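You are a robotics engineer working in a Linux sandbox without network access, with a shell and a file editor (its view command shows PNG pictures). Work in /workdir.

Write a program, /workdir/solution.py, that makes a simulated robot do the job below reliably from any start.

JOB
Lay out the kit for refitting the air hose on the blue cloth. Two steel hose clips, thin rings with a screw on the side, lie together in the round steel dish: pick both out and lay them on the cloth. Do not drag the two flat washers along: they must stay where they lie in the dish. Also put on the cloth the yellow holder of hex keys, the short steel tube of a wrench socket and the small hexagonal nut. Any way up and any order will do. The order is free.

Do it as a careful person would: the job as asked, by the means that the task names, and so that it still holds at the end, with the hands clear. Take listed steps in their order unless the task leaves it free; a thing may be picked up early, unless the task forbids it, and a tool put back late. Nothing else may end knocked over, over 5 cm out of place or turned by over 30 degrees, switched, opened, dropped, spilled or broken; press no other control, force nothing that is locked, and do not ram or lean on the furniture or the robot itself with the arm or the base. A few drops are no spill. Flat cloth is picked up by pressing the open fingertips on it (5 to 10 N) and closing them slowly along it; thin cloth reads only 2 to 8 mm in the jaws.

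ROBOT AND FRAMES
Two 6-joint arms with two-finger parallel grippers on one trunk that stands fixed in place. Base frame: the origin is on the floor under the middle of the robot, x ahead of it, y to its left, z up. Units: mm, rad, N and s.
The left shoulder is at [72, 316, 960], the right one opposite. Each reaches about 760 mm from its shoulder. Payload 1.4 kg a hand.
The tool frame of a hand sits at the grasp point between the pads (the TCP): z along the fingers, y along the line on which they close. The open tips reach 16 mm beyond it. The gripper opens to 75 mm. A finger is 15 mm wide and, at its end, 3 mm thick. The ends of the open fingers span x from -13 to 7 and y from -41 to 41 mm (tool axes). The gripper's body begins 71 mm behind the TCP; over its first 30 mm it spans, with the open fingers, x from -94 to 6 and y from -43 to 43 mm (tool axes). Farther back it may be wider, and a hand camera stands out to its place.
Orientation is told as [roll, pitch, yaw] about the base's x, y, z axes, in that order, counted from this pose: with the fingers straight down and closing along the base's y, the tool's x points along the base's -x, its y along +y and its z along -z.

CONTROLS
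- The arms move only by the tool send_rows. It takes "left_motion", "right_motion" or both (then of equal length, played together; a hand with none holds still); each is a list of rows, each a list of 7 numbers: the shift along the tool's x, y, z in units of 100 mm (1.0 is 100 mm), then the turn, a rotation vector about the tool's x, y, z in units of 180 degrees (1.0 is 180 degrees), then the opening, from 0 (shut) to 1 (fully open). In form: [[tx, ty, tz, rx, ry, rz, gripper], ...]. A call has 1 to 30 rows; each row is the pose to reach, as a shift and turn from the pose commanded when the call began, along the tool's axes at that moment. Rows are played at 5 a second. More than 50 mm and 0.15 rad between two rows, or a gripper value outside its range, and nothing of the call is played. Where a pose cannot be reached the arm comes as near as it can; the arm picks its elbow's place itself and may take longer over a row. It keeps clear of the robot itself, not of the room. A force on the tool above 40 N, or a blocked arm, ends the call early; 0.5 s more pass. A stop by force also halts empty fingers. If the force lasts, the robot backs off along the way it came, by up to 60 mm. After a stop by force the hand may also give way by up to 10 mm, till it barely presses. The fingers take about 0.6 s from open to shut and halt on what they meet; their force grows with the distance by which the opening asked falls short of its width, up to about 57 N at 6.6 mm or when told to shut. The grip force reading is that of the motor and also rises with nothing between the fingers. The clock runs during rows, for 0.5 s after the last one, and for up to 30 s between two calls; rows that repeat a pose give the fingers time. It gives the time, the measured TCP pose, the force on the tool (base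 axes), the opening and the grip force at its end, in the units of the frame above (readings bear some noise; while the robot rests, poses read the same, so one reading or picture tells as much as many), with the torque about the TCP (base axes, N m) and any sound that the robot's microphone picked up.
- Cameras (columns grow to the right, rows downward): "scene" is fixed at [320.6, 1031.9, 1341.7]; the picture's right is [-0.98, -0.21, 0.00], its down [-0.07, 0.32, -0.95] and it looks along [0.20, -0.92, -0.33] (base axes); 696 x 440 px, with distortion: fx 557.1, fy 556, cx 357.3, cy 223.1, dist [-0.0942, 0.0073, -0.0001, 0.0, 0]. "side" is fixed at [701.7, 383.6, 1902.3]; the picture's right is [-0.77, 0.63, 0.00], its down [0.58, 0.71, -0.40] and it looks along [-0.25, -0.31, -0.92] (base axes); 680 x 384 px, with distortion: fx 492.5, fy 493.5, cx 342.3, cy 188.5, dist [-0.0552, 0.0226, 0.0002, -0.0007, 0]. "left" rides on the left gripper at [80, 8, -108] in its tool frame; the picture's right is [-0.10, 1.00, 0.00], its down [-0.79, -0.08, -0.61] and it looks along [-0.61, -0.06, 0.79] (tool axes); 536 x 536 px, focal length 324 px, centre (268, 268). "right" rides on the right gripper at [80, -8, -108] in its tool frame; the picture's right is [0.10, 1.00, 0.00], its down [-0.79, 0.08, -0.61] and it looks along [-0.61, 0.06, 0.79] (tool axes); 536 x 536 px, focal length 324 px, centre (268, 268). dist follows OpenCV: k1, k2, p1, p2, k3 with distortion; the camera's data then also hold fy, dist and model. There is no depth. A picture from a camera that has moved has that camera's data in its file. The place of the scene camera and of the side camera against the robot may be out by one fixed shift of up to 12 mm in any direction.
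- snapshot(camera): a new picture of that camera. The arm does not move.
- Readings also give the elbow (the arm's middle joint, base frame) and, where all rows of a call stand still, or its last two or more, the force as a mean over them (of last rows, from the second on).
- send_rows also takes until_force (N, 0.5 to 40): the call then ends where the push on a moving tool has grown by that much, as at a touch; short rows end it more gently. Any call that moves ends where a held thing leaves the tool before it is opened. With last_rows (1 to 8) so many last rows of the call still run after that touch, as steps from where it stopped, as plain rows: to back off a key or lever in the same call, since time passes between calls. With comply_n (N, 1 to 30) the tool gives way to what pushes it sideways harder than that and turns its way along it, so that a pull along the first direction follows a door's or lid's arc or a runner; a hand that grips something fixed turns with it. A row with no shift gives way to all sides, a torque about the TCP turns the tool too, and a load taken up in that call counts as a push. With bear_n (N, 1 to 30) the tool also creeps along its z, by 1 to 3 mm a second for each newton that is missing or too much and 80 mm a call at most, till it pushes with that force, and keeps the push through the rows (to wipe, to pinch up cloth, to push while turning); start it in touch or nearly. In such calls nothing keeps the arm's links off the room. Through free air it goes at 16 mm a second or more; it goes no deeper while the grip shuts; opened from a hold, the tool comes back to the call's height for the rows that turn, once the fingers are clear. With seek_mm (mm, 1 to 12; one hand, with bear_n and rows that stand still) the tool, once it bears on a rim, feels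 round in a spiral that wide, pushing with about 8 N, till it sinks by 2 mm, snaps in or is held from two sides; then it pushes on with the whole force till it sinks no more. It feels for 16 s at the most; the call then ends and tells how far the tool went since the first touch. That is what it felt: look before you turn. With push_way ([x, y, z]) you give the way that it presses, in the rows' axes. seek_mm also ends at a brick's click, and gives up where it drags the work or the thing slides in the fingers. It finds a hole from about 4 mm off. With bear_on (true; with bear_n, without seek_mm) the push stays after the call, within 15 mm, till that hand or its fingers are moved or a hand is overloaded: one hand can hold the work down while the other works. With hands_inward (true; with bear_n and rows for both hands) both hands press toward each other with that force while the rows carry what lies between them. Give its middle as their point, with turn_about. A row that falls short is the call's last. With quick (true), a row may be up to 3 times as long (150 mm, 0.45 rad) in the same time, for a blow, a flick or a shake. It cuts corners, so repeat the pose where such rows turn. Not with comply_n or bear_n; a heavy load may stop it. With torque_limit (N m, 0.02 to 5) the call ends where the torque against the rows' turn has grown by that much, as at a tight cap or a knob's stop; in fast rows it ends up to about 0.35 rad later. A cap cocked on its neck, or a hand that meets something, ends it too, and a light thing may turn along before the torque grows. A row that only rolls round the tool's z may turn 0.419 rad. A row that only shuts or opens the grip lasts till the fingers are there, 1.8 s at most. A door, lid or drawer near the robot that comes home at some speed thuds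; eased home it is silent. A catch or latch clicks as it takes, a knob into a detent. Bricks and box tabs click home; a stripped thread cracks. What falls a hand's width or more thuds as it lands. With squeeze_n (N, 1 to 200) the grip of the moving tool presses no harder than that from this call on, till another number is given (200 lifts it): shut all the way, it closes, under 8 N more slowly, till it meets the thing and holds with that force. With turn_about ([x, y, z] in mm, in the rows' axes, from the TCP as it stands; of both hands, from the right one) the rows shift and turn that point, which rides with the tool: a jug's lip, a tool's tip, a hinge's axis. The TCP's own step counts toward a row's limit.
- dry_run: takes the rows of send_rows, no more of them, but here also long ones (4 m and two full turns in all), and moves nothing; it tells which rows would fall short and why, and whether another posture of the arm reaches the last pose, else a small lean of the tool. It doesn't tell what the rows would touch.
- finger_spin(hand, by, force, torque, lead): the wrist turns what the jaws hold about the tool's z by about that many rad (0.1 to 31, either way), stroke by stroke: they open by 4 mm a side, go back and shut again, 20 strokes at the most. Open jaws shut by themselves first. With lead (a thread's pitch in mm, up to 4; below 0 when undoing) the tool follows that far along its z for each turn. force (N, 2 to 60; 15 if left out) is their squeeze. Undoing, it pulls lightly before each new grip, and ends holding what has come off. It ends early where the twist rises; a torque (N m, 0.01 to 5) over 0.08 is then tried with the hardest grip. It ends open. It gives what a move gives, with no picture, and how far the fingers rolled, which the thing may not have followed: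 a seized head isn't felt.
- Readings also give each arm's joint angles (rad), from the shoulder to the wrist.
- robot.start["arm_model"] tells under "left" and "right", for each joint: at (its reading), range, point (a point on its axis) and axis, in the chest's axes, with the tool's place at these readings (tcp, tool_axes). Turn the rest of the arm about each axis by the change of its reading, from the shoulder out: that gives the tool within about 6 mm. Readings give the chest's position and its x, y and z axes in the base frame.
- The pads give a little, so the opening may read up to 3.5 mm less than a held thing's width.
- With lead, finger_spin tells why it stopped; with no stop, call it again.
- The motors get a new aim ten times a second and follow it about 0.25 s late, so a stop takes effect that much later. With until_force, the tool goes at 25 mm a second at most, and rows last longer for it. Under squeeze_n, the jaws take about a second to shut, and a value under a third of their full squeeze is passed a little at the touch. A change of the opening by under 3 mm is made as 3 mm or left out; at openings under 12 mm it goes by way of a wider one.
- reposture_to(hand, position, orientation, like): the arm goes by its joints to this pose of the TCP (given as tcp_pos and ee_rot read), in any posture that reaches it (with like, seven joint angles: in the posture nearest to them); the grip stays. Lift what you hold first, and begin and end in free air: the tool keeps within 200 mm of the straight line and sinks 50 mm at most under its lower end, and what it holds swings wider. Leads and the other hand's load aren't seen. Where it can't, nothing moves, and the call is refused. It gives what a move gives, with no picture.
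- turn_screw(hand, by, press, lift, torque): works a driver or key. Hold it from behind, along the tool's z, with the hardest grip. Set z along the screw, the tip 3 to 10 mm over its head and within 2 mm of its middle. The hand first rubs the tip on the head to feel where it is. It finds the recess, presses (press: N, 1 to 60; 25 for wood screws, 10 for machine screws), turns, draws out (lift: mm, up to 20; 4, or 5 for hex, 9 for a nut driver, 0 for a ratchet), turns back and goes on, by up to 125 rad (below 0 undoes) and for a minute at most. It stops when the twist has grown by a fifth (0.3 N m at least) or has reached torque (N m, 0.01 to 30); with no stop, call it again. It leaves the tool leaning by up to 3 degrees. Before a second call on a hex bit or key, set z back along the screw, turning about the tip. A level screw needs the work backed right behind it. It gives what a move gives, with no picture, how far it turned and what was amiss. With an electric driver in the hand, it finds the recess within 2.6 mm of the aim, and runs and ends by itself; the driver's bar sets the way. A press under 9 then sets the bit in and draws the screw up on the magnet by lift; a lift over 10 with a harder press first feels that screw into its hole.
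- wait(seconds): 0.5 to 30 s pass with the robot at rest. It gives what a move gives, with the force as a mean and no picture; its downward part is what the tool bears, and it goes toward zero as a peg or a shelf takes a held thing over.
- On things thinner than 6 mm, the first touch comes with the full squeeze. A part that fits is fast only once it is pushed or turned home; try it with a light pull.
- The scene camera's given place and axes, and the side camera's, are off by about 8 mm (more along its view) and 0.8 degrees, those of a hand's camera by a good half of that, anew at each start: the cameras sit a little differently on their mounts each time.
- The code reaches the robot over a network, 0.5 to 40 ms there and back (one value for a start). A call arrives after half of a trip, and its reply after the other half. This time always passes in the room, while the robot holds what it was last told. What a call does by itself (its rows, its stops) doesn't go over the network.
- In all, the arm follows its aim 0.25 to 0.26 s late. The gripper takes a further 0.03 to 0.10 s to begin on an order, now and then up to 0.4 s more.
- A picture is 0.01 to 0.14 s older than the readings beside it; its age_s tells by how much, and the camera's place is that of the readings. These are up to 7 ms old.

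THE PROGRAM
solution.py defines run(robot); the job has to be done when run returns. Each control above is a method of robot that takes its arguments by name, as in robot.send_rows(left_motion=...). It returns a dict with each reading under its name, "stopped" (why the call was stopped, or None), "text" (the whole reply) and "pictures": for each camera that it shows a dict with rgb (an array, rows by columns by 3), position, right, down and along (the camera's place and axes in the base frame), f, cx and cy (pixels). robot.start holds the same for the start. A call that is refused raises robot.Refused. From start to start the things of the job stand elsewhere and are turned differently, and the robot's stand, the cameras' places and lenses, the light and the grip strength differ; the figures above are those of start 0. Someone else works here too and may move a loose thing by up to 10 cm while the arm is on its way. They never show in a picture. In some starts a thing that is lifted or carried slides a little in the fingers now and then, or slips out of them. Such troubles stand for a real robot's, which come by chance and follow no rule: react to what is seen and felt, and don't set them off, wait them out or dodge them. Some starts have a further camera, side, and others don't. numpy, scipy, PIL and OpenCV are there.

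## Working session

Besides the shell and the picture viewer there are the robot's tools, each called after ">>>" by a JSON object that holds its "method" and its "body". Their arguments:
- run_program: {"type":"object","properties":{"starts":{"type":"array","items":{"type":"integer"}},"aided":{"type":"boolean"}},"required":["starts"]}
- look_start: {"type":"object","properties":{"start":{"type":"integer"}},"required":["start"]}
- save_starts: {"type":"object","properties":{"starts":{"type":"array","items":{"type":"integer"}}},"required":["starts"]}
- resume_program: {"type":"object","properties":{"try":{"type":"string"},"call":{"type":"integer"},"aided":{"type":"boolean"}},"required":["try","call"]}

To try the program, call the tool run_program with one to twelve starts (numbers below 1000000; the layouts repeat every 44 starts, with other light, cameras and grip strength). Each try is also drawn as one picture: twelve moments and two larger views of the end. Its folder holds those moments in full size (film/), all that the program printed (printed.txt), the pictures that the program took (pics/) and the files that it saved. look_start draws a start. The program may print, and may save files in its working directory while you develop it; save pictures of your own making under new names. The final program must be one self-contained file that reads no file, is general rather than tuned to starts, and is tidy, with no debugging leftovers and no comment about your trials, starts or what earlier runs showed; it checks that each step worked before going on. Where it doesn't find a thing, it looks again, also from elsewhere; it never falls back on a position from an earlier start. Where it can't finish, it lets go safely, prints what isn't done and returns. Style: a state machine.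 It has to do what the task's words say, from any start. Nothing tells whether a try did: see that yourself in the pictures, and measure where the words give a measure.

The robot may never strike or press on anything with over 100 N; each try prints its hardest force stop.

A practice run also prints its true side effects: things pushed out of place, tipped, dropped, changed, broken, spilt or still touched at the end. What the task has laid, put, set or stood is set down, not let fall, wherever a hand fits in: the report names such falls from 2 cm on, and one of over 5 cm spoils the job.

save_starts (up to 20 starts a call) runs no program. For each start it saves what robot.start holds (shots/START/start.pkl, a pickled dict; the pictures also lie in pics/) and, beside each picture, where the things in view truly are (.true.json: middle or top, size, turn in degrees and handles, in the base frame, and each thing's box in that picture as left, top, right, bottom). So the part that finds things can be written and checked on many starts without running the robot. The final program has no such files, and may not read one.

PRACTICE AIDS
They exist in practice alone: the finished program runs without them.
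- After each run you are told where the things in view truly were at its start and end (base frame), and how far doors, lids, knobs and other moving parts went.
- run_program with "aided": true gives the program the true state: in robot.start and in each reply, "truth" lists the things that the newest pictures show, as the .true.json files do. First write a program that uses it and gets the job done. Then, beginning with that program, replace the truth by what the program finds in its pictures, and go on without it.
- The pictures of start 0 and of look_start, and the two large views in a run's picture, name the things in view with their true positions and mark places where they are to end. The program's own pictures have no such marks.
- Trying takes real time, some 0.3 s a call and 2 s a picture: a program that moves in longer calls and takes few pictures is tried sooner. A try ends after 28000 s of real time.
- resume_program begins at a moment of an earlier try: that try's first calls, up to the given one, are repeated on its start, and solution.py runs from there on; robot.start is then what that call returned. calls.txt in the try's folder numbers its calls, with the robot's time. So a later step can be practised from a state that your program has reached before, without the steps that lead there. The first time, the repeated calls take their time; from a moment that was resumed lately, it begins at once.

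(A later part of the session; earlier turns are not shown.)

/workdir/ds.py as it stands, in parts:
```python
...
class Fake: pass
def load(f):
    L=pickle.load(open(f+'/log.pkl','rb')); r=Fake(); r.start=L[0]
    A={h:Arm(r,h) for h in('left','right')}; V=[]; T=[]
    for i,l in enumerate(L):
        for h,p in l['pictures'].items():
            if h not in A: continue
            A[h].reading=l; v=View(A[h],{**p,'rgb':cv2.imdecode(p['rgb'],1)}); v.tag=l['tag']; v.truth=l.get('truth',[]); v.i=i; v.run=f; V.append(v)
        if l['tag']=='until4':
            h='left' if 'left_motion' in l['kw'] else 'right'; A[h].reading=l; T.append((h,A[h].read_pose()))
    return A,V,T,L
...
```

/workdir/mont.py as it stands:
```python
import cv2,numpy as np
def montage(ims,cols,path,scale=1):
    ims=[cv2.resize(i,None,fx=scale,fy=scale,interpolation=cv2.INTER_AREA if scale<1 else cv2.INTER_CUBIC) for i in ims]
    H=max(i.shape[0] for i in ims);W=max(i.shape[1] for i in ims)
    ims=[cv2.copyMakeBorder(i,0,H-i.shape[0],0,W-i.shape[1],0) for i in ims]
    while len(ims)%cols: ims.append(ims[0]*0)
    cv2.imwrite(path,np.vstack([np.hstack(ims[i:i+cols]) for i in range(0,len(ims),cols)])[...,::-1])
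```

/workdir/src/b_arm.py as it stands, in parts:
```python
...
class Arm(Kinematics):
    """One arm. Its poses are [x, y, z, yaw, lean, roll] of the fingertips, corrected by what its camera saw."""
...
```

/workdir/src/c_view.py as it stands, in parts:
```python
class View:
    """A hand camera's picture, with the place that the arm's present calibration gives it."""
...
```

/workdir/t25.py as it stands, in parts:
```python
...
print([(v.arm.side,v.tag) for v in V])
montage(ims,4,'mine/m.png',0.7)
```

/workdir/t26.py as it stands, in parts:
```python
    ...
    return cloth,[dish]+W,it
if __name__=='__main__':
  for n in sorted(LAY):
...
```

```bash
cd /workdir && wc -l src/*.py && cut -c1-220 runs/010_start0/trace.txt
```

```text
  103 src/a_core.py
  130 src/b_arm.py
  129 src/c_view.py
   84 src/d_cloth.py
   61 src/e_shapes.py
  236 src/f_things.py
  117 src/g_plan.py
  364 src/h_job.py
   66 src/x_log.py
 1290 total
[0] == start   t=0.0
[4] == find_cloth   t=6.7
[38]    cloth [601.8 102.    0.1] [(array([2.3, 1.9, 3. ]), array([ 0.7,  0.7, -1.1,  1.8,  1.3,  0.6]), array([-9. ,  3.6,  7.4])), (array([-2.4, -2.8,  1.2]), array([ 0.3,  0.9, -0.5, -0.4,  1.4,  2.5]), array([ 2.8, -
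[38] == find_dish  left t=41.6
[38]    sightings Dish s0.70 [550.5 303.7 880. ] y0; Dish s0.57 [623.7 431.1 880. ] y0; Dish s0.34 [497.7 182.8 880. ] y0; Dish s0.30 [615.8 -52.7 880. ] y0
[40]    sightings Washer s0.82 [508.9 293.7 895.8] y0; Washer s0.76 [587.9 304.1 895.8] y0; Washer s0.43 [558.2 322.  895.8] y0; Washer s0.33 [573.7 332.1 895.8] y0
[40]    dish True Dish s0.68 [549.5 303.8 881.8] y0
[40]    sightings Clip s0.62 [552.6 326.1 895.8] y0; Clip s0.53 [552.9 284.2 895.8] y0; Clip s0.29 [506.8 285.8 895.8] y0; Clip s0.27 [589.2 295.6 895.8] y0
[40] == choose  left t=48.0
[40] == search Holder left t=48.0
[40]    sightings Holder s0.80 [623.  -81.6 880. ] y-5
[40] == search Holder left t=48.0
[42]    recognise True Holder s0.81 [626.7 -81.3 880. ] y-4
[42] == choose Holder left t=51.1
[42] == search Clip left t=51.1
[44]    sightings Washer s0.83 [509.3 294.1 894.7] y0; Washer s0.77 [588.5 304.4 894.7] y0; Washer s0.42 [559.2 322.8 894.7] y0; Washer s0.31 [559.7 281.1 894.7] y0
[44]    dish True Dish s0.63 [549.4 304.2 880.7] y0
[44]    recognise True Clip s0.63 [553.7 326.8 894.7] y180
[44] == choose Clip left t=53.6
[44] == search Clip left t=53.6
[46]    sightings Washer s0.74 [513.  293.3 887.1] y0; Washer s0.72 [595.5 304.2 887.1] y0; Washer s0.45 [565.9 323.6 887.1] y0; Washer s0.34 [566.4 279.8 887.1] y0
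[46]    dish True Dish s0.66 [555.2 304.8 873.1] y0
[46]    recognise True Clip s0.45 [560.2 281.5 887.1] y180
[46] == choose Clip left t=54.5
[46] == search Socket left t=54.5
[46]    sightings Socket s0.68 [405.8 154.4 880. ] y0; Socket s0.34 [375.4 228.6 880. ] y0; Socket s0.34 [ 291.4 -441.6  880. ] y0; Socket s0.38 [275.2 -65.  880. ] y0
[46] == search Socket left t=54.5
[48]    recognise True Socket s0.68 [405.8 152.2 880. ] y0
[48] == choose Socket left t=58.1
[48] == search Nut left t=58.1
[48]    sightings Nut s0.61 [379.7 224.7 880. ] y20; Nut s0.50 [ 643.  -352.6  880. ] y50; Nut s0.50 [278.5 839.9 880. ] y5; Nut s0.48 [ 644.  -255.6  880. ] y50
[48] == search Nut left t=58.1
[50]    recognise True Nut s0.58 [381.4 224.6 880. ] y18
[50] == choose Nut left t=64.2
[51] == prepare Holder right t=67.2
[53]    recognise True Holder s0.65 [620.8 -78.8 880. ] y-2
[53]    plan 6.6 grip [ 0. -0.  0.] [-2.4 46.   0. ] spot [586.4  60.  882.   34.4  46.    0. ]
[53] == approach Holder right t=70.4
[56]    track True Holder s0.93 [625.4 -77.5 875.4] y176 miss [ 45.2   1.9 -81.8]
[59]    track True Holder s0.90 [624.  -81.9 876.1] y-4 miss [ -2.   -5.5 -42.9]
[66]    track True Holder s0.89 [623.8 -81.2 876.4] y-4 miss [ -1.    0.2 -46.8]
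[66] == descend Holder right t=80.0
[80]    feel True at [2.4 1.2 3.3]
[81]    track False Holder s0.09 [563.9 -79.3 879.7] y152 miss [-2.4 -1.3  0. ]
[81] == retreat Holder right t=90.7
[88] == choose Holder right t=96.5
[88] == search Holder right t=96.5
[90]    recognise True Holder s0.62 [621.  -81.4 880. ] y-3
[90] == choose Holder right t=98.0
[90] == prepare Holder right t=98.0
[92]    recognise True Holder s0.68 [621.8 -80.5 880. ] y177
[92]    plan 6.6 grip [-0.  0.  0.] [356.9  46.    0. ] spot [586.4  60.  882.   34.4  46.    0. ]
[92] == approach Holder right t=99.8
[95]    track True Holder s0.90 [626.  -77.3 874.4] y176 miss [ 43.3   3.8 -92.1]
[98]    track True Holder s0.88 [624.1 -82.  875.5] y176 miss [ -2.6  -5.3 -43.5]
[101]    track True Holder s0.89 [624.2 -81.1 876.9] y356 miss [ -0.4   1.  -42.7]
[101] == descend Holder right t=106.4
[116]    feel True at [2.6 1.6 2.8]
[117]    track False Holder s0.09 [564.5 -78.1 879.6] y151 miss [-2.5 -1.7  0. ]
[117] == retreat Holder right t=117.9
[124] == choose Holder right t=123.6
[124] == search Holder right t=123.6
[126]    recognise True Holder s0.65 [621.6 -81.1 880. ] y177
[126] == choose Holder right t=125.3
[126] == prepare Holder right t=125.3
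[128]    recognise True Holder s0.68 [621.8 -80.6 880. ] y177
[128]    plan 6.6 grip [-0.  0.  0.] [357.2  46.    0. ] spot [586.4  60.  882.   34.4  46.    0. ]
[128] == approach Holder right t=127.0
[131]    track True Holder s0.90 [624.8 -77.2 875.4] y-4 miss [ 43.1   3.5 -87.8]
[137]    track True Holder s0.88 [624.  -81.7 876.3] y176 miss [ -0.4  -4.5 -43.1]
[137] == descend Holder right t=134.1
[149]    feel True at [1.  0.1 3.9]
[150]    track False Holder s0.08 [562.  -79.9 880.2] y149 miss [-1.  -0.2  0. ]
[150] == retreat Holder right t=143.4
[155] == choose Holder right t=147.7
[155] == search Holder right t=147.7
[157]    recognise True Holder s0.65 [621.2 -81.2 880. ] y-3
[157] == choose Holder right t=149.3
[157] == prepare Holder right t=149.3
[159]    recognise True Holder s0.68 [621.5 -80.5 880. ] y-3
[159]    plan 6.6 grip [ 0. -0.  0.] [-3. 46.  0.] spot [586.4  60.  882.   34.4  46.    0. ]
[159] == approach Holder right t=151.0
[161]    track True Holder s0.91 [625.5 -77.5 874.6] y-4 miss [ 44.    5.4 -82.3]
[164]    track True Holder s0.89 [624.1 -81.7 876.1] y176 miss [ -1.7  -4.3 -43.7]
[164] == descend Holder right t=155.2
[171]    feel True at [-1.  -1.6  9.9]
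[172]    track False Holder s0.00 [624.1 -81.7 872. ] y0 miss [0.9 1.6 0. ]
[172] == retreat Holder right t=160.6
[174] == choose Holder right t=162.6
[174] == search Holder right t=162.6
[176]    recognise True Holder s0.64 [621.2 -81.3 880. ] y357
[176] == choose Holder right t=164.1
[176] == prepare Holder right t=164.1
[178]    recognise True Holder s0.64 [621.3 -81.2 880. ] y-3
[178]    plan 6.6 grip [ 0. -0.  0.] [-2.7 46.   0. ] spot [586.4  60.  882.   34.4  46.    0. ]
[178] == approach Holder right t=165.9
[180]    track True Holder s0.89 [625.2 -77.2 875.3] y-4 miss [ 43.8   6.1 -80. ]
[183]    track True Holder s0.89 [624.1 -82.  875.8] y176 miss [ -1.2  -5.5 -43.6]
[190]    track True Holder s0.88 [624.  -80.9 876.1] y-4 miss [ -0.7   0.8 -48. ]
[190] == descend Holder right t=174.6
[201]    feel True at [-1.1 -0.1  4.3]
[202]    track False Holder s0.27 [677.7 -53.7 880.4] y3 miss [1.1 0.2 0. ]
[202] == retreat Holder right t=182.9
[205] == choose Holder right t=185.7
[205] == search Holder right t=185.7
[207]    recognise True Holder s0.66 [621.5 -80.2 880. ] y-3
[207] == choose Holder right t=187.4
[207] == prepare Holder right t=187.4
[209]    recognise True Holder s0.68 [621.6 -80.5 880. ] y-3
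[209]    plan 6.6 grip [ 0. -0.  0.] [-3. 46.  0.] spot [586.4  60.  882.   34.4  46.    0. ]
[209] == approach Holder right t=189.0
[211]    track True Holder s0.90 [625.4 -77.3 875.2] y-4 miss [ 44.    5.1 -81.7]
[218]    track True Holder s0.89 [624.2 -80.8 875.9] y176 miss [  0.1  -3.  -39.2]
[218] == descend Holder right t=196.1
[230]    feel True at [1.9 0.6 3.9]
[231]    track False Holder s0.09 [564.3 -79.5 879.7] y151 miss [-1.9 -0.7  0. ]
[231] == retreat Holder right t=205.2
[238] == choose Holder right t=211.0
[238] == search Holder right t=211.0
[240]    recognise True Holder s0.64 [621.5 -80.9 880. ] y-3
[240] == choose Holder right t=212.6
[241] == prepare Clip left t=216.2
[243]    sightings Washer s0.78 [509.6 293.3 894.3] y0; Washer s0.77 [589.7 303.5 894.3] y0; Washer s0.44 [559.8 321.5 894.3] y0; Washer s0.30 [575.4 332.2 894.3] y0
[243]    dish True Dish s0.66 [548.7 303.8 880.3] y0
[243]    recognise True Clip s0.60 [554.3 325.8 894.3] y180
[243]    plan 4.1 grip [-3.3 18.8  0. ] [10. 26.  0.] spot [554.1 167.  882.   -0.1  26.    0. ]
[243] == approach Clip left t=218.6
[245]    track True Clip s0.66 [554.3 329.  896. ] y0 miss [ 24.4   5.9 -68.4]
[252]    track True Clip s0.65 [555.6 327.7 894.8] y0 miss [  0.6  -1.3 -29.5]
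[252] == descend Clip left t=224.9
[263]    feel True at [0.6 0.  2.5]
[264]    track True Clip s0.48 [551.1 326.2 897.3] y0 miss [-5.3 -0.6  0. ]
[280]    feel True at [-0.7  0.   0.3]
[281]    track True Clip s0.47 [551.8 326.6 897.6] y0 miss [1.4 0.1 0. ]
[281] == grip Clip left t=245.4
[282]    width 2.6 pose [543.7 344.3 897.9   9.9  26.2  -0. ] stopped None
[282] == lift Clip left t=247.0
[286]    width 2.4 pose [544.5 344.3 927.3   9.9  25.8  -0. ] stopped None
[286]    in hand Clip s0.44 [552.5 326.8 924.2] y0
[286] == carry Clip left t=249.5
[292]    width 2.0 pose [555.1 166.4 914.1   0.1  26.4  -0.1] stopped None
[292] == set_down Clip left t=257.3
[302]    feel True at [ 7.2 -2.3  5.2]
[302]    width 2.0 pose [561.3 164.8 887.2   0.1  28.1  -0.6] stopped None
[302] == let_go Clip left t=264.8
[310] == check_cloth Clip left t=272.1
[312]    cloth [602.2 101.5   0.1] [-108, -104, -99, -114]
[312] == choose Clip left t=273.6
[312] == search Clip left t=273.6
[314]    recognise True Clip s0.74 [563.2 150.2 882. ] y160
[314] == choose Clip left t=274.7
[314] == prepare Clip left t=274.7
[316]    sightings Washer s0.80 [509.5 294.2 894. ] y0; Washer s0.77 [588.7 304.6 894. ] y0; Washer s0.31 [560.1 281.4 894. ] y0; Washer s0.30 [527.7 261.8 894. ] y0
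[316]    dish True Dish s0.67 [549.8 304.1 880. ] y0
[316]    recognise True Clip s0.58 [554.2 285.1 894. ] y180
[316]    plan 4.9 grip [ 0.  19.1  0. ] [ 0. 30.  0.] spot [562.4  96.7 882.   -7.   30.    0. ]
[316] == approach Clip left t=276.6
[318]    track True Clip s0.63 [557.3 284.  894. ] y0 miss [ 30.1  -1.  -70.2]
[321]    track True Clip s0.57 [555.6 283.6 895.1] y0 miss [ -3.2  -0.9 -28.2]
[321] == descend Clip left t=280.0
[330]    feel True at [ 1.1 -0.8  2.7]
[331]    track True Clip s0.41 [551.6 283.8 897.8] y0 miss [-5.1  1.1  0. ]
[349]    feel True at [ 1.2 -0.1  0.2]
[350]    track True Clip s0.43 [551.3 285.  898. ] y0 miss [-1.5  1.2  0. ]
[350] == grip Clip left t=300.5
[351]    width 2.8 pose [549.7 302.8 898.2  -0.   30.2   0.1] stopped None
[351] == lift Clip left t=302.1
[357]    width 2.8 pose [548.1 303.3 924.8  -0.   29.2   0.1] stopped None
[357]    in hand Clip s0.33 [564.4 277.8 917.1] y0
[357] == carry Clip left t=306.1
[361]    width 2.8 pose [562.   98.  908.1  -7.1  29.9   0. ] stopped None
[361] == set_down Clip left t=312.4
[370]    feel True at [ 3.4 -1.7  3.1]
[370]    width 2.8 pose [565.8  95.  885.1  -7.2  31.2  -0.4] stopped None
[370] == let_go Clip left t=319.1
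[375] == check_cloth Clip left t=324.7
[377]    recognise True Clip s0.71 [565.1 147.8 882. ] y160
[377]    cloth [605.  102.3   0.1] [-109, 24, -101, -116]
[377] == choose Clip left t=325.9
[377] == search Clip left t=325.9
[379]    recognise True Clip s0.71 [567.5  74.5 882. ] y170
[379] == choose Clip left t=327.0
[379] == prepare Socket left t=327.0
[381]    recognise True Socket s0.65 [406.9 152.9 880. ] y0
[381]    plan 3.3 grip [0. 0. 0.] [340.  34.   0.] spot [616.9 164.4 882.  -13.7  34.    0. ]
[381] == approach Socket left t=329.3
[383]    track True Socket s0.70 [407.1 152.6 882.1] y0 miss [ 31.4  -0.3 -90.6]
[386]    track True Socket s0.75 [406.9 154.1 882.7] y0 miss [ -0.7   1.  -42.7]
[386] == descend Socket left t=333.0
[398]    feel True at [-0.5 -0.6  2.5]
[399]    track True Socket s0.60 [402.6 154.  885.2] y0 miss [-3.7 -0.8  0. ]
[399] == grip Socket left t=342.1
[400]    width 16.2 pose [404.8 152.9 885.1 -19.9  34.5  -0.2] stopped None
[400] == lift Socket left t=343.8
[402]    width 16.2 pose [406.4 152.6 915.8 -20.   33.5  -0.1] stopped None
[402] == carry Socket left t=345.5
[406]    width 16.2 pose [615.7 164.2 909.2 -13.8  34.    0.1] stopped None
[406] == set_down Socket left t=351.7
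[415]    feel True at [ 6.7 -0.8  3.3]
[415]    width 16.2 pose [623.6 163.6 885.3 -13.6  35.6   0. ] stopped None
[415] == let_go Socket left t=358.6
[420] == check_cloth Socket left t=363.6
[422]    recognise True Clip s0.69 [572.4 145.7 882. ] y160
[422]    recognise True Clip s0.72 [570.1  74.8 882. ] y160
[422]    cloth [608.1  96.4   0.1] [-101, 24, 29, -127]
[422] == choose Socket left t=364.8
[422] == search Socket left t=364.8
[424]    recognise True Socket s0.71 [623.2 151.1 882. ] y0
[424] == choose Socket left t=366.0
[424] == prepare Nut left t=366.0
[426]    recognise True Nut s0.61 [381.9 224.9 880. ] y22
[426]    plan 4.0 grip [0. 0. 0.] [322.5  34.    0. ] spot [543.1  21.8 882.  -30.   34.    0. ]
[426] == approach Nut left t=368.3
[428]    track True Nut s0.64 [377.1 228.6 888.1] y22 miss [ 26.2   2.2 -62.8]
[431]    track True Nut s0.65 [378.2 226.1 886.1] y22 miss [  2.3  -1.5 -25.9]
[431] == descend Nut left t=372.3
[441]    feel True at [ 0.4 -0.2 -0.2]
[442]    track True Nut s0.67 [377.2 227.8 885.9] y20 miss [-2.3  0.7  0. ]
[442] == grip Nut left t=380.1
[443]    width 15.2 pose [376.9 226.7 885.9 -37.7  34.7   0.3] stopped None
[443] == lift Nut left t=381.7
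[445]    width 15.2 pose [375.5 227.2 913.4 -37.7  33.4  -0.4] stopped None
[445] == carry Nut left t=383.4
[448]    width 15.2 pose [543.   22.2 912.  -30.3  34.3  -0.3] stopped None
[448] == set_down Nut left t=388.9
[457]    feel True at [ 4.9 -3.8  4.1]
[457]    width 15.2 pose [548.   18.  886.1 -30.3  36.1  -0.3] stopped None
[457] == let_go Nut left t=395.6
[462] == check_cloth Nut left t=400.8
[464]    recognise True Clip s0.72 [567.7 136.  882. ] y160
[464]    recognise True Clip s0.70 [566.9  64.1 882. ] y110
[464]    recognise True Socket s0.69 [622.8 149.1 882. ] y0
[464]    cloth [605.3  88.2   0.1] [-94, 24, 38, 31]
[464] == choose Nut left t=401.9
[464] == search Nut left t=401.9
[466]    recognise True Nut s0.59 [546.4   7.3 882. ] y30
[466] == choose Nut left t=403.3
[466] == finish Nut left t=403.3
[468]    sightings Washer s0.82 [508.7 294.4 894.3] y0; Washer s0.78 [589.1 304.7 894.3] y0
[468]    dish True Dish s0.64 [550.3 304.1 880.3] y0
[469] cpu 31.611879993
```

View /workdir/runs/010_start2/film.png

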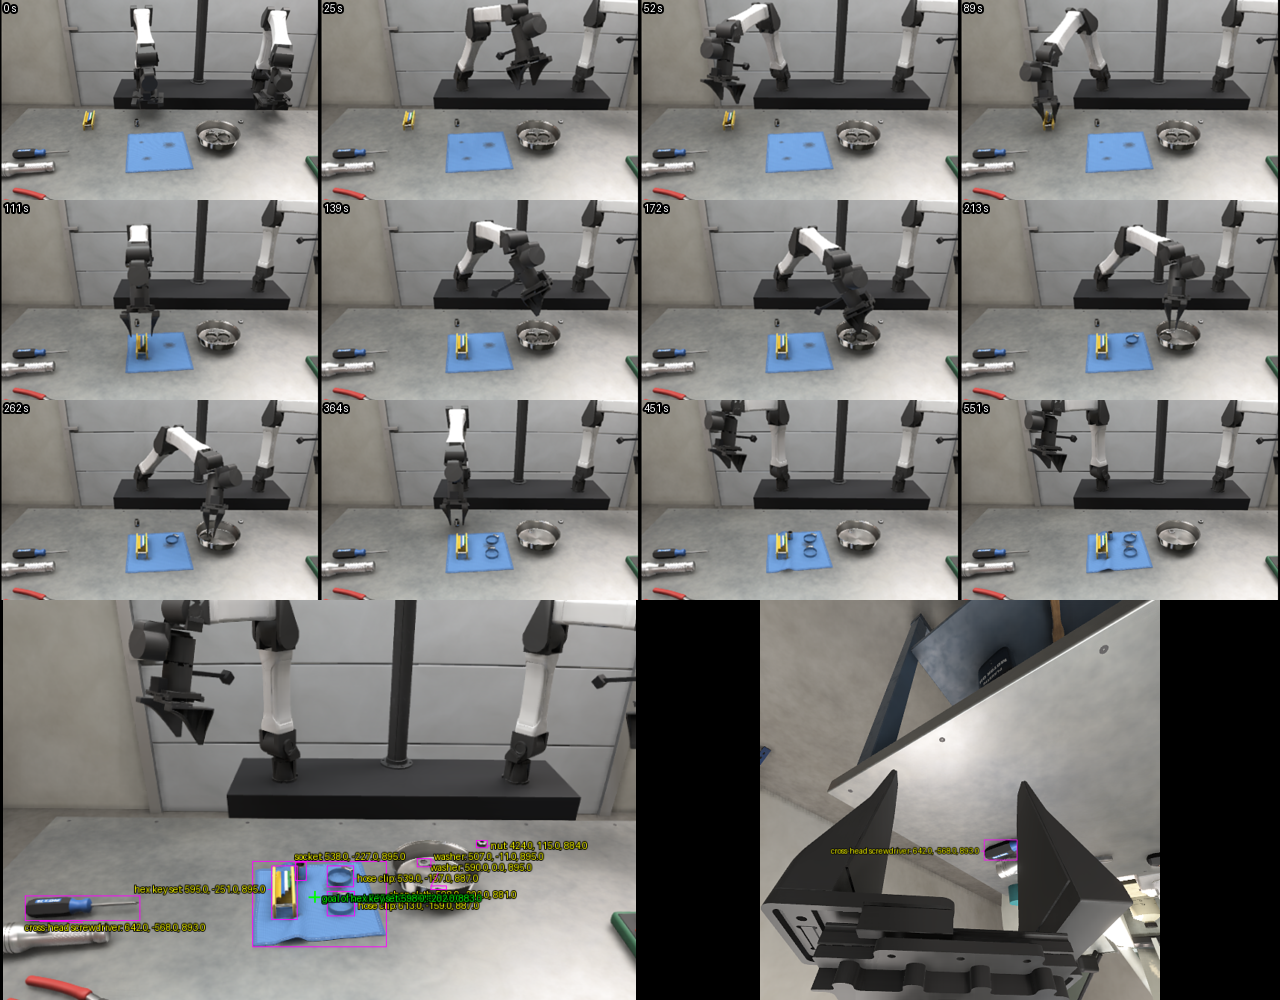

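```bash
cd /workdir && grep -v -e '== choose' -e 'Washer s' runs/010_start2/trace.txt | cut -c1-200 | head -170
```

```text
[0] == start   t=0.0
[4] == find_cloth   t=6.7
[38]    cloth [ 597.3 -206.     0.1] [(array([2.4, 2.6, 0.8]), array([ 1. ,  0.8, -0.1,  2.8,  2.1, -2.3]), array([ 1. , -0.6,  0.1])), (array([ 3.5, -1.9,  2. ]), array([-1. ,  0.6, -0.8,  3.1, -1.5,
[38] == find_dish  left t=40.5
[38]    sightings Dish s0.66 [553.6  -2.1 880. ] y0; Dish s0.34 [651.4 450.5 880. ] y0; Dish s0.32 [ 636.4 -546.5  880. ] y0; Dish s0.30 [ 429.  -488.8  880. ] y0
[40]    dish True Dish s0.71 [546.   -0.8 879.4] y0
[40]    sightings Clip s0.61 [548.7  21.9 893.4] y0; Clip s0.56 [549.  -19.1 893.4] y0; Clip s0.31 [502.4 -12.  893.4] y0
[40] == search Holder left t=46.5
[40]    sightings Holder s0.75 [ 432.2 -475.8  880. ] y9
[40] == search Holder left t=46.5
[43]    recognise True Holder s0.74 [ 432.6 -475.8  880. ] y9
[43] == search Clip right t=52.0
[45]    dish True Dish s0.69 [547.4  -4.2 887.2] y0
[45]    recognise True Clip s0.52 [550.6  15.9 901.2] y80
[45] == search Clip right t=55.3
[47]    dish True Dish s0.69 [547.7  -5.6 886.9] y0
[47]    recognise True Clip s0.48 [549.1 -27.3 900.9] y180
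[47] == search Socket right t=56.3
[47]    sightings Socket s0.70 [ 450.5 -290.3  880. ] y0; Socket s0.45 [284.5 523.3 880. ] y0; Socket s0.33 [640.6 332.8 880. ] y0; Socket s0.34 [641.9 665.8 880. ] y0
[47] == search Socket right t=56.3
[49]    recognise True Socket s0.60 [ 450.7 -287.6  880. ] y0
[49] == search Nut right t=60.1
[49]    sightings Nut s0.59 [420.1 108.2 880. ] y20; Nut s0.56 [414.2 118.2 880. ] y20; Nut s0.53 [427.9 119.2 880. ] y20; Nut s0.41 [ 632.9 -238.8  882. ] y10
[49] == search Nut right t=60.1
[52]    recognise True Nut s0.68 [418. 113. 880.] y20
[53] == prepare Holder right t=72.8
[55]    recognise True Holder s0.74 [ 433.2 -475.4  880. ] y189
[55]    plan 2.4 grip [-0. -0.  0.] [369.3  26.    0. ] spot [ 581.9 -257.6  882.     4.6   26.     0. ]
[55] == approach Holder right t=74.4
[57]    track True Holder s0.86 [ 434.1 -475.5  878.2] y9 miss [ 19.8   2.1 -90.5]
[60]    track True Holder s0.87 [ 434.4 -473.7  878.2] y9 miss [  1.2   1.5 -44.6]
[60] == descend Holder right t=78.9
[71]    feel True at [ 0.6 -0.1  4.7]
[72]    track True Holder s0.64 [ 431.3 -473.8  882.9] y11 miss [-3.7  0.7  0. ]
[72] == grip Holder right t=87.3
[73]    width 35.5 pose [ 431.  -474.   882.7    9.3   26.9   -0.3] stopped None
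[73] == lift Holder right t=88.9
[76]    width 35.5 pose [ 432.7 -474.9  913.9    9.4   25.7    0.5] stopped None
[76] == carry Holder right t=91.6
[82]    width 35.5 pose [ 582.4 -257.8  909.4    4.9   24.9    0. ] stopped None
[82] == set_down Holder right t=99.3
[93]    feel True at [8.  1.3 1.8]
[93]    width 35.5 pose [ 589.9 -256.2  883.8    4.9   26.9    0.1] stopped None
[93] == let_go Holder right t=107.7
[97] == check_cloth Holder right t=112.8
[99]    cloth [ 598.9 -205.2    0.1] [-154, -103, -65, -243]
[99] == search Holder right t=113.7
[101]    recognise True Holder s0.59 [ 594.2 -257.   882. ] y5
[101] == prepare Clip right t=114.8
[103]    dish True Dish s0.70 [547.3  -5.2 886.6] y0
[103]    recognise True Clip s0.52 [550.9  15.  900.6] y80
[103]    plan 6.4 grip [-17.9   6.5   0. ] [70. 42.  0.] spot [ 542.8 -139.9  882.     3.3   42.     0. ]
[103] == approach Clip right t=117.1
[105]    track True Clip s0.54 [556.7  19.8 895.7] y0 miss [ 41.8  -5.3 -73.2]
[110]    track True Clip s0.36 [551.9  17.9 899.3] y0 miss [ -2.9   3.4 -23.1]
[110] == descend Clip right t=123.3
[115]    feel True at [ 0.9  1.  14.9]
[115] == retreat Clip right t=127.2
[122] == search Clip right t=132.9
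[124]    dish True Dish s0.71 [546.6  -3.3 887. ] y0
[124]    recognise True Clip s0.49 [549.5  17.2 901. ] y80
[124] == prepare Clip right t=134.8
[126]    dish True Dish s0.70 [545.8  -3.5 887.1] y0
[126]    recognise True Clip s0.53 [547.9  17.2 901.1] y80
[126]    plan 6.4 grip [-17.9   6.5   0. ] [70. 38.  0.] spot [ 542.8 -139.9  882.     3.3   38.     0. ]
[126] == approach Clip right t=136.3
[128]    track True Clip s0.58 [550.3  11.8 902.5] y0 miss [ 27.7  -5.4 -70.8]
[133]    track True Clip s0.39 [550.8  17.2 899.5] y0 miss [  5.    1.2 -30.9]
[136]    track True Clip s0.36 [553.4  20.2 897.4] y0 miss [  3.2  -1.6 -31. ]
[136] == descend Clip right t=143.8
[144]    feel True at [-1.8 -0.5  4.6]
[145]    track True Clip s0.34 [546.5   6.5 902. ] y0 miss [-14.2   0.2   0. ]
[164]    feel True at [ 2.8  1.8 -0.4]
[165]    track True Clip s0.49 [545.1   0.5 901.6] y0 miss [-8.8  1.2  0. ]
[183]    feel True at [ 2.1  1.9 -0.1]
[184]    track True Clip s0.45 [545.1   0.4 901.5] y0 miss [-2.6  1.3  0. ]
[184] == grip Clip right t=178.0
[185]    width 0.8 pose [529.9   7.7 906.5  70.3  39.5  -0.4] stopped None
[185] == lift Clip right t=179.6
[188]    width 0.8 pose [530.2   7.5 934.6  70.3  38.7   0. ] stopped None
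[188]    in hand Clip s0.48 [551.8   5.6 924.4] y0
[188] == carry Clip right t=181.3
[196]    width 0.8 pose [ 543.5 -140.   915.7    3.7   38.3    0.3] stopped None
[196] == set_down Clip right t=191.1
[206]    feel True at [7.3 2.6 8.4]
[206]    width 0.8 pose [ 550.1 -137.4  890.4    3.6   40.1    0.9] stopped None
[206] == let_go Clip right t=198.6
[211] == check_cloth Clip right t=203.5
[213]    recognise False Holder s0.49 [ 593.4 -257.   882. ] y-176
[213]    cloth [ 598.9 -204.2    0.1] [-104, -65, -242]
[213] == search Holder right t=204.7
[215]    recognise True Holder s0.60 [ 594.  -256.4  882. ] y5
[215] == search Clip right t=205.9
[217]    recognise True Clip s0.63 [ 545.7 -158.6  882. ] y130
[217] == prepare Clip right t=207.2
[219]    dish True Dish s0.68 [547.7  -4.7 886.8] y0
[219]    recognise True Clip s0.52 [544.1 -46.9 900.8] y140
[219]    plan 10.5 grip [ 3.3 18.8  0. ] [350.  38.   0.] spot [ 613.6 -142.7  882.    15.8   38.     0. ]
[219] == approach Clip right t=208.9
[221]    track True Clip s0.50 [543.3 -43.6 899.4] y0 miss [ 30.7   1.1 -74.4]
[224]    track True Clip s0.46 [547.1 -45.3 896.9] y0 miss [  4.   -2.2 -29.3]
[224] == descend Clip right t=213.4
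[233]    feel True at [-0.1 -0.7  3.4]
[234]    track True Clip s0.33 [538.6 -45.4 900.3] y0 miss [-8.4 -0.9  0. ]
[249]    feel True at [1.6 1.  0.6]
[250]    track True Clip s0.37 [529.8 -36.5 900.9] y0 miss [-11.5   5.9   0. ]
[258]    feel True at [ 1.6 -0.5 11.9]
[258] == retreat Clip right t=237.8
[261] == search Clip right t=240.5
[263]    dish True Dish s0.67 [548.   -5.1 887.2] y0
[263]    recognise True Clip s0.59 [546.9 -46.  901.2] y150
[263] == prepare Clip right t=242.5
[265]    dish True Dish s0.68 [548.2  -5.7 887.2] y0
[265]    recognise True Clip s0.58 [547.2 -46.7 901.2] y150
[265]    plan 8.2 grip [ 3.3 18.8  0. ] [350.  38.   0.] spot [ 612.8 -132.8  882.    16.8   38.     0. ]
[265] == approach Clip right t=243.6
[267]    track True Clip s0.50 [551.9 -44.1 895.3] y0 miss [ 36.5   4.4 -83.3]
[269]    track True Clip s0.46 [551.4 -44.7 896.1] y0 miss [  1.1  -0.6 -27.8]
[269] == descend Clip right t=247.1
[276]    feel True at [0.3 0.3 4.5]
[277]    track True Clip s0.41 [540.3 -45.  900.7] y0 miss [-11.1  -2.5   0. ]
[291]    feel True at [ 1.8  0.3 -0.1]
[292]    track True Clip s0.41 [533.  -38.2 900.6] y0 miss [-10.    4.8   0. ]
[299]    feel True at [ 0.  -0.5 11.8]
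[299] == retreat Clip right t=268.4
[301] == search Clip right t=270.3
[303]    dish True Dish s0.67 [548.   -5.7 887.2] y0
[303]    recognise True Clip s0.57 [549.7 -45.9 901.2] y150
[303] == prepare Clip right t=272.3
[305]    dish True Dish s0.68 [548.3  -5.  887. ] y0
[305]    recognise True Clip s0.55 [549.8 -45.8 901. ] y200
[305]    plan 5.8 grip [-9.5 16.5  0. ] [30. 34.  0.] spot [ 606.3 -173.5  882.    13.    34.     0. ]
[305] == approach Clip right t=273.5
[308]    track True Clip s0.57 [551.8 -44.4 899.5] y0 miss [ 31.7   1.  -79. ]
[311]    track True Clip s0.48 [551.  -44.1 898.5] y0 miss [ -0.5   0.3 -29. ]
[311] == descend Clip right t=277.9
[319]    feel True at [0.9 1.1 2.5]
[320]    track True Clip s0.29 [550.2 -33.2 901. ] y0 miss [3.5 9.3 0. ]
[331]    feel True at [4.1 2.7 9. ]
[331] == retreat Clip right t=292.4
[334] == search Clip right t=295.1
[336]    dish True Dish s0.72 [547.2  -3.4 887.5] y0
[336]    recognise True Clip s0.61 [552.9 -43.3 901.5] y210
[336] == prepare Clip right t=296.4
[338]    dish True Dish s0.68 [547.4  -3.  887.5] y0
[338]    recognise True Clip s0.59 [552.7 -42.8 901.5] y210
[338]    plan 5.4 grip [ 0.  19.1  0. ] [ 0. 38.  0.] spot [ 603.7 -143.6  882.    31.    38.     0. ]
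[338] == approach Clip right t=297.6
[341]    track True Clip s0.49 [551.5 -42.1 901.5] y0 miss [ 33.5  -0.8 -71.4]
[346]    track True Clip s0.50 [553.6 -42.8 899.8] y0 miss [  2.1  -0.6 -31.2]
[346] == descend Clip right t=303.9
[357]    feel True at [1.6 0.4 1.1]
[358]    track True Clip s0.38 [548.2 -43.9 900.9] y0 miss [-7.  -1.5  0. ]
[371]    feel True at [0.  0.1 0.6]
[372]    track True Clip s0.35 [545.3 -42.6 901.5] y0 miss [-2.9  1.2  0. ]
[372] == grip Clip right t=322.3
[373]    width 3.4 pose [546.5 -24.3 904.8   0.   37.5  -0.2] stopped None
[373] == lift Clip right t=323.9
[376]    width 3.4 pose [546.  -23.4 934.1  -0.   37.7   0. ] stopped None
[376]    in hand Clip s0.52 [558.1 -44.9 929.4] y0
[376] == carry Clip right t=325.6
[379]    width 3.3 pose [ 603.6 -143.6  913.5   30.8   38.     0.1] stopped None
[379] == set_down Clip right t=331.1
[390]    feel True at [9.1 1.3 4.2]
[390]    width 3.4 pose [ 612.8 -142.2  886.2   30.6   40.2   -0.6] stopped None
[390] == let_go Clip right t=339.4
[398] == check_cloth Clip right t=351.2
[400]    recognise True Holder s0.53 [ 594.3 -259.1  882. ] y4
[400]    recognise True Clip s0.68 [ 547.6 -159.6  882. ] y130
[400]    cloth [ 601.  -206.     0.1] [29, 18, -66, -243]
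```

```bash
cd /workdir && cat > dg.py <<'E'
from ds import *
def views(f):
    L=pickle.load(open(f+'/log.pkl','rb')); r=Fake(); r.start=L[0]; V={}
    for i,l in enumerate(L):
        for h,p in l['pictures'].items():
            if h not in('left','right'): continue
            a=Arm(r,h); a.reading=l; a.errors,a.camera_shift,a.white=l['cal'][h]
            v=View(a,{**p,'rgb':cv2.imdecode(p['rgb'],1)}); v.tag=l['tag']; v.truth=l.get('truth',[]); v.i=i; v.run=f; V[i]=v
    return V,L
def lab(im,t):
    im=im.copy(); cv2.putText(im,str(t),(4,16),0,0.55,(255,255,0),2); return im
if __name__=='__main__':
    f=sys.argv[1] if '/' in sys.argv[1] else 'runs/'+sys.argv[1]
    V,L=views(f); ids=[int(x) for x in sys.argv[2:]]
    montage([lab(V[i].rgb[:400,60:500],i) for i in ids],4 if len(ids)>4 else len(ids),'mine/m.png',0.85 if len(ids)>3 else 1.2)
E
python3 dg.py 010_start2 103 105 110 133 145 165 184 188 234 250 277 320; grep -v -e '== choose' -e 'Washer s' runs/010_start2/trace.txt | cut -c1-200 | tail -n +171 | head -70
```

```text
[400] == search Clip right t=352.8
[402]    recognise True Clip s0.59 [ 621.6 -159.5  882. ] y170
[402] == prepare Socket right t=354.2
[404]    recognise True Socket s0.57 [ 450.  -288.6  880. ] y0
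[404]    plan 3.1 grip [0. 0. 0.] [ 0. 26.  0.] spot [ 532.  -221.6  882.   -50.6   26.     0. ]
[404] == approach Socket right t=356.1
[406]    track True Socket s0.53 [ 455.7 -287.8  875.2] y0 miss [ 32.3   0.2 -99.3]
[409]    track True Socket s0.65 [ 452.5 -288.4  878.4] y0 miss [ -2.8  -1.1 -41.6]
[409] == descend Socket right t=359.5
[420]    feel True at [0.  0.1 4.8]
[421]    track True Socket s0.59 [ 445.8 -288.5  883.1] y0 miss [-6.6 -0.3  0. ]
[437]    feel True at [ 0.5 -0.3  0. ]
[438]    track True Socket s0.56 [ 445.6 -289.3  883.2] y0 miss [-0.8 -0.4  0. ]
[438] == grip Socket right t=380.1
[439]    width 18.1 pose [ 442.7 -288.8  883.1   -0.1   26.5    0.3] stopped None
[439] == lift Socket right t=381.7
[441]    width 18.1 pose [ 444.2 -288.5  913.4   -0.    25.3    0.2] stopped None
[441] == carry Socket right t=383.6
[444]    width 18.1 pose [ 532.6 -220.7  929.3  -50.3   25.6    0.3] stopped None
[444] == set_down Socket right t=389.1
[457]    feel True at [ 3.  -0.3  2.2]
[457]    width 18.1 pose [ 535.1 -221.9  884.2  -50.5   26.1    0.6] stopped None
[457] == let_go Socket right t=398.9
[461] == check_cloth Socket right t=403.1
[463]    recognise True Holder s0.51 [ 594.4 -259.3  882. ] y184
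[463]    recognise True Clip s0.65 [ 539.5 -167.2  882. ] y130
[463]    recognise True Clip s0.65 [ 616.2 -166.7  882. ] y170
[463]    cloth [ 594.7 -206.1    0.1] [27, 22, 41, -247]
[463] == search Socket right t=405.5
[465]    recognise True Socket s0.61 [ 533.3 -233.9  882. ] y0
[465] == prepare Nut right t=406.6
[468]    recognise True Nut s0.64 [418.2 113.2 880. ] y28
[469]    plan 8.0 grip [0. 0. 0.] [27.5 42.   0. ] spot [ 656.5 -128.7  882.    16.    42.     0. ]
[469] == approach Nut right t=414.9
[471]    track False Nut s0.26 [436.2 127.5 869. ] y0 miss [ 39.9   2.  -70.7]
[471] == retreat Nut right t=420.6
[475] == search Nut right t=424.2
[478]    recognise True Nut s0.69 [417.2 113.6 880. ] y22
[479] == prepare Nut right t=433.4
[482]    recognise True Nut s0.68 [417.4 113.6 880. ] y25
[483]    plan 8.0 grip [0. 0. 0.] [25. 42.  0.] spot [ 656.5 -128.7  882.    16.    42.     0. ]
[483] == approach Nut right t=439.4
[485]    track False Nut s0.27 [462.1 147.3 853.8] y25 miss [ 39.    5.4 -67.6]
[485] == retreat Nut right t=445.0
[487] == search Nut right t=447.0
[490]    recognise True Nut s0.69 [417.2 112.8 880. ] y20
[491] == prepare Nut right t=456.4
[494]    recognise True Nut s0.72 [417.2 113.6 880. ] y22
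[495]    plan 8.1 grip [0. 0. 0.] [22.5 42.   0. ] spot [ 656.5 -128.7  882.    16.    42.     0. ]
[495] == approach Nut right t=462.4
[497]    track False Nut s0.29 [428.7 124.  874.8] y20 miss [ 37.1   2.8 -67.8]
[497] == retreat Nut right t=468.0
[499] == search Nut right t=470.2
[502]    recognise True Nut s0.69 [417.2 113.2 880. ] y25
[503] == prepare Nut right t=479.6
[506]    recognise True Nut s0.72 [417.4 113.2 880. ] y20
[507]    plan 8.1 grip [0. 0. 0.] [20. 42.  0.] spot [ 656.5 -128.7  882.    16.    42.     0. ]
[507] == approach Nut right t=485.6
[509]    track False Nut s0.31 [416.8 117.3 882.6] y20 miss [ 37.2   3.5 -66.2]
[509] == retreat Nut right t=491.2
[512] == search Nut right t=494.0
[515]    recognise True Nut s0.72 [417.1 113.2 880. ] y22
[516] == prepare Nut right t=503.4
[519]    recognise True Nut s0.70 [417.8 112.8 880. ] y22
[520]    plan 8.1 grip [0. 0. 0.] [22.5 42.   0. ] spot [ 656.5 -128.7  882.    16.    42.     0. ]
[520] == approach Nut right t=509.4
[522]    track False Nut s0.30 [419.7 118.3 880.2] y35 miss [ 38.5   4.8 -66.7]
[522] == retreat Nut right t=515.1
[524] == search Nut right t=517.1
[527]    recognise True Nut s0.71 [417.8 113.2 880. ] y25
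```

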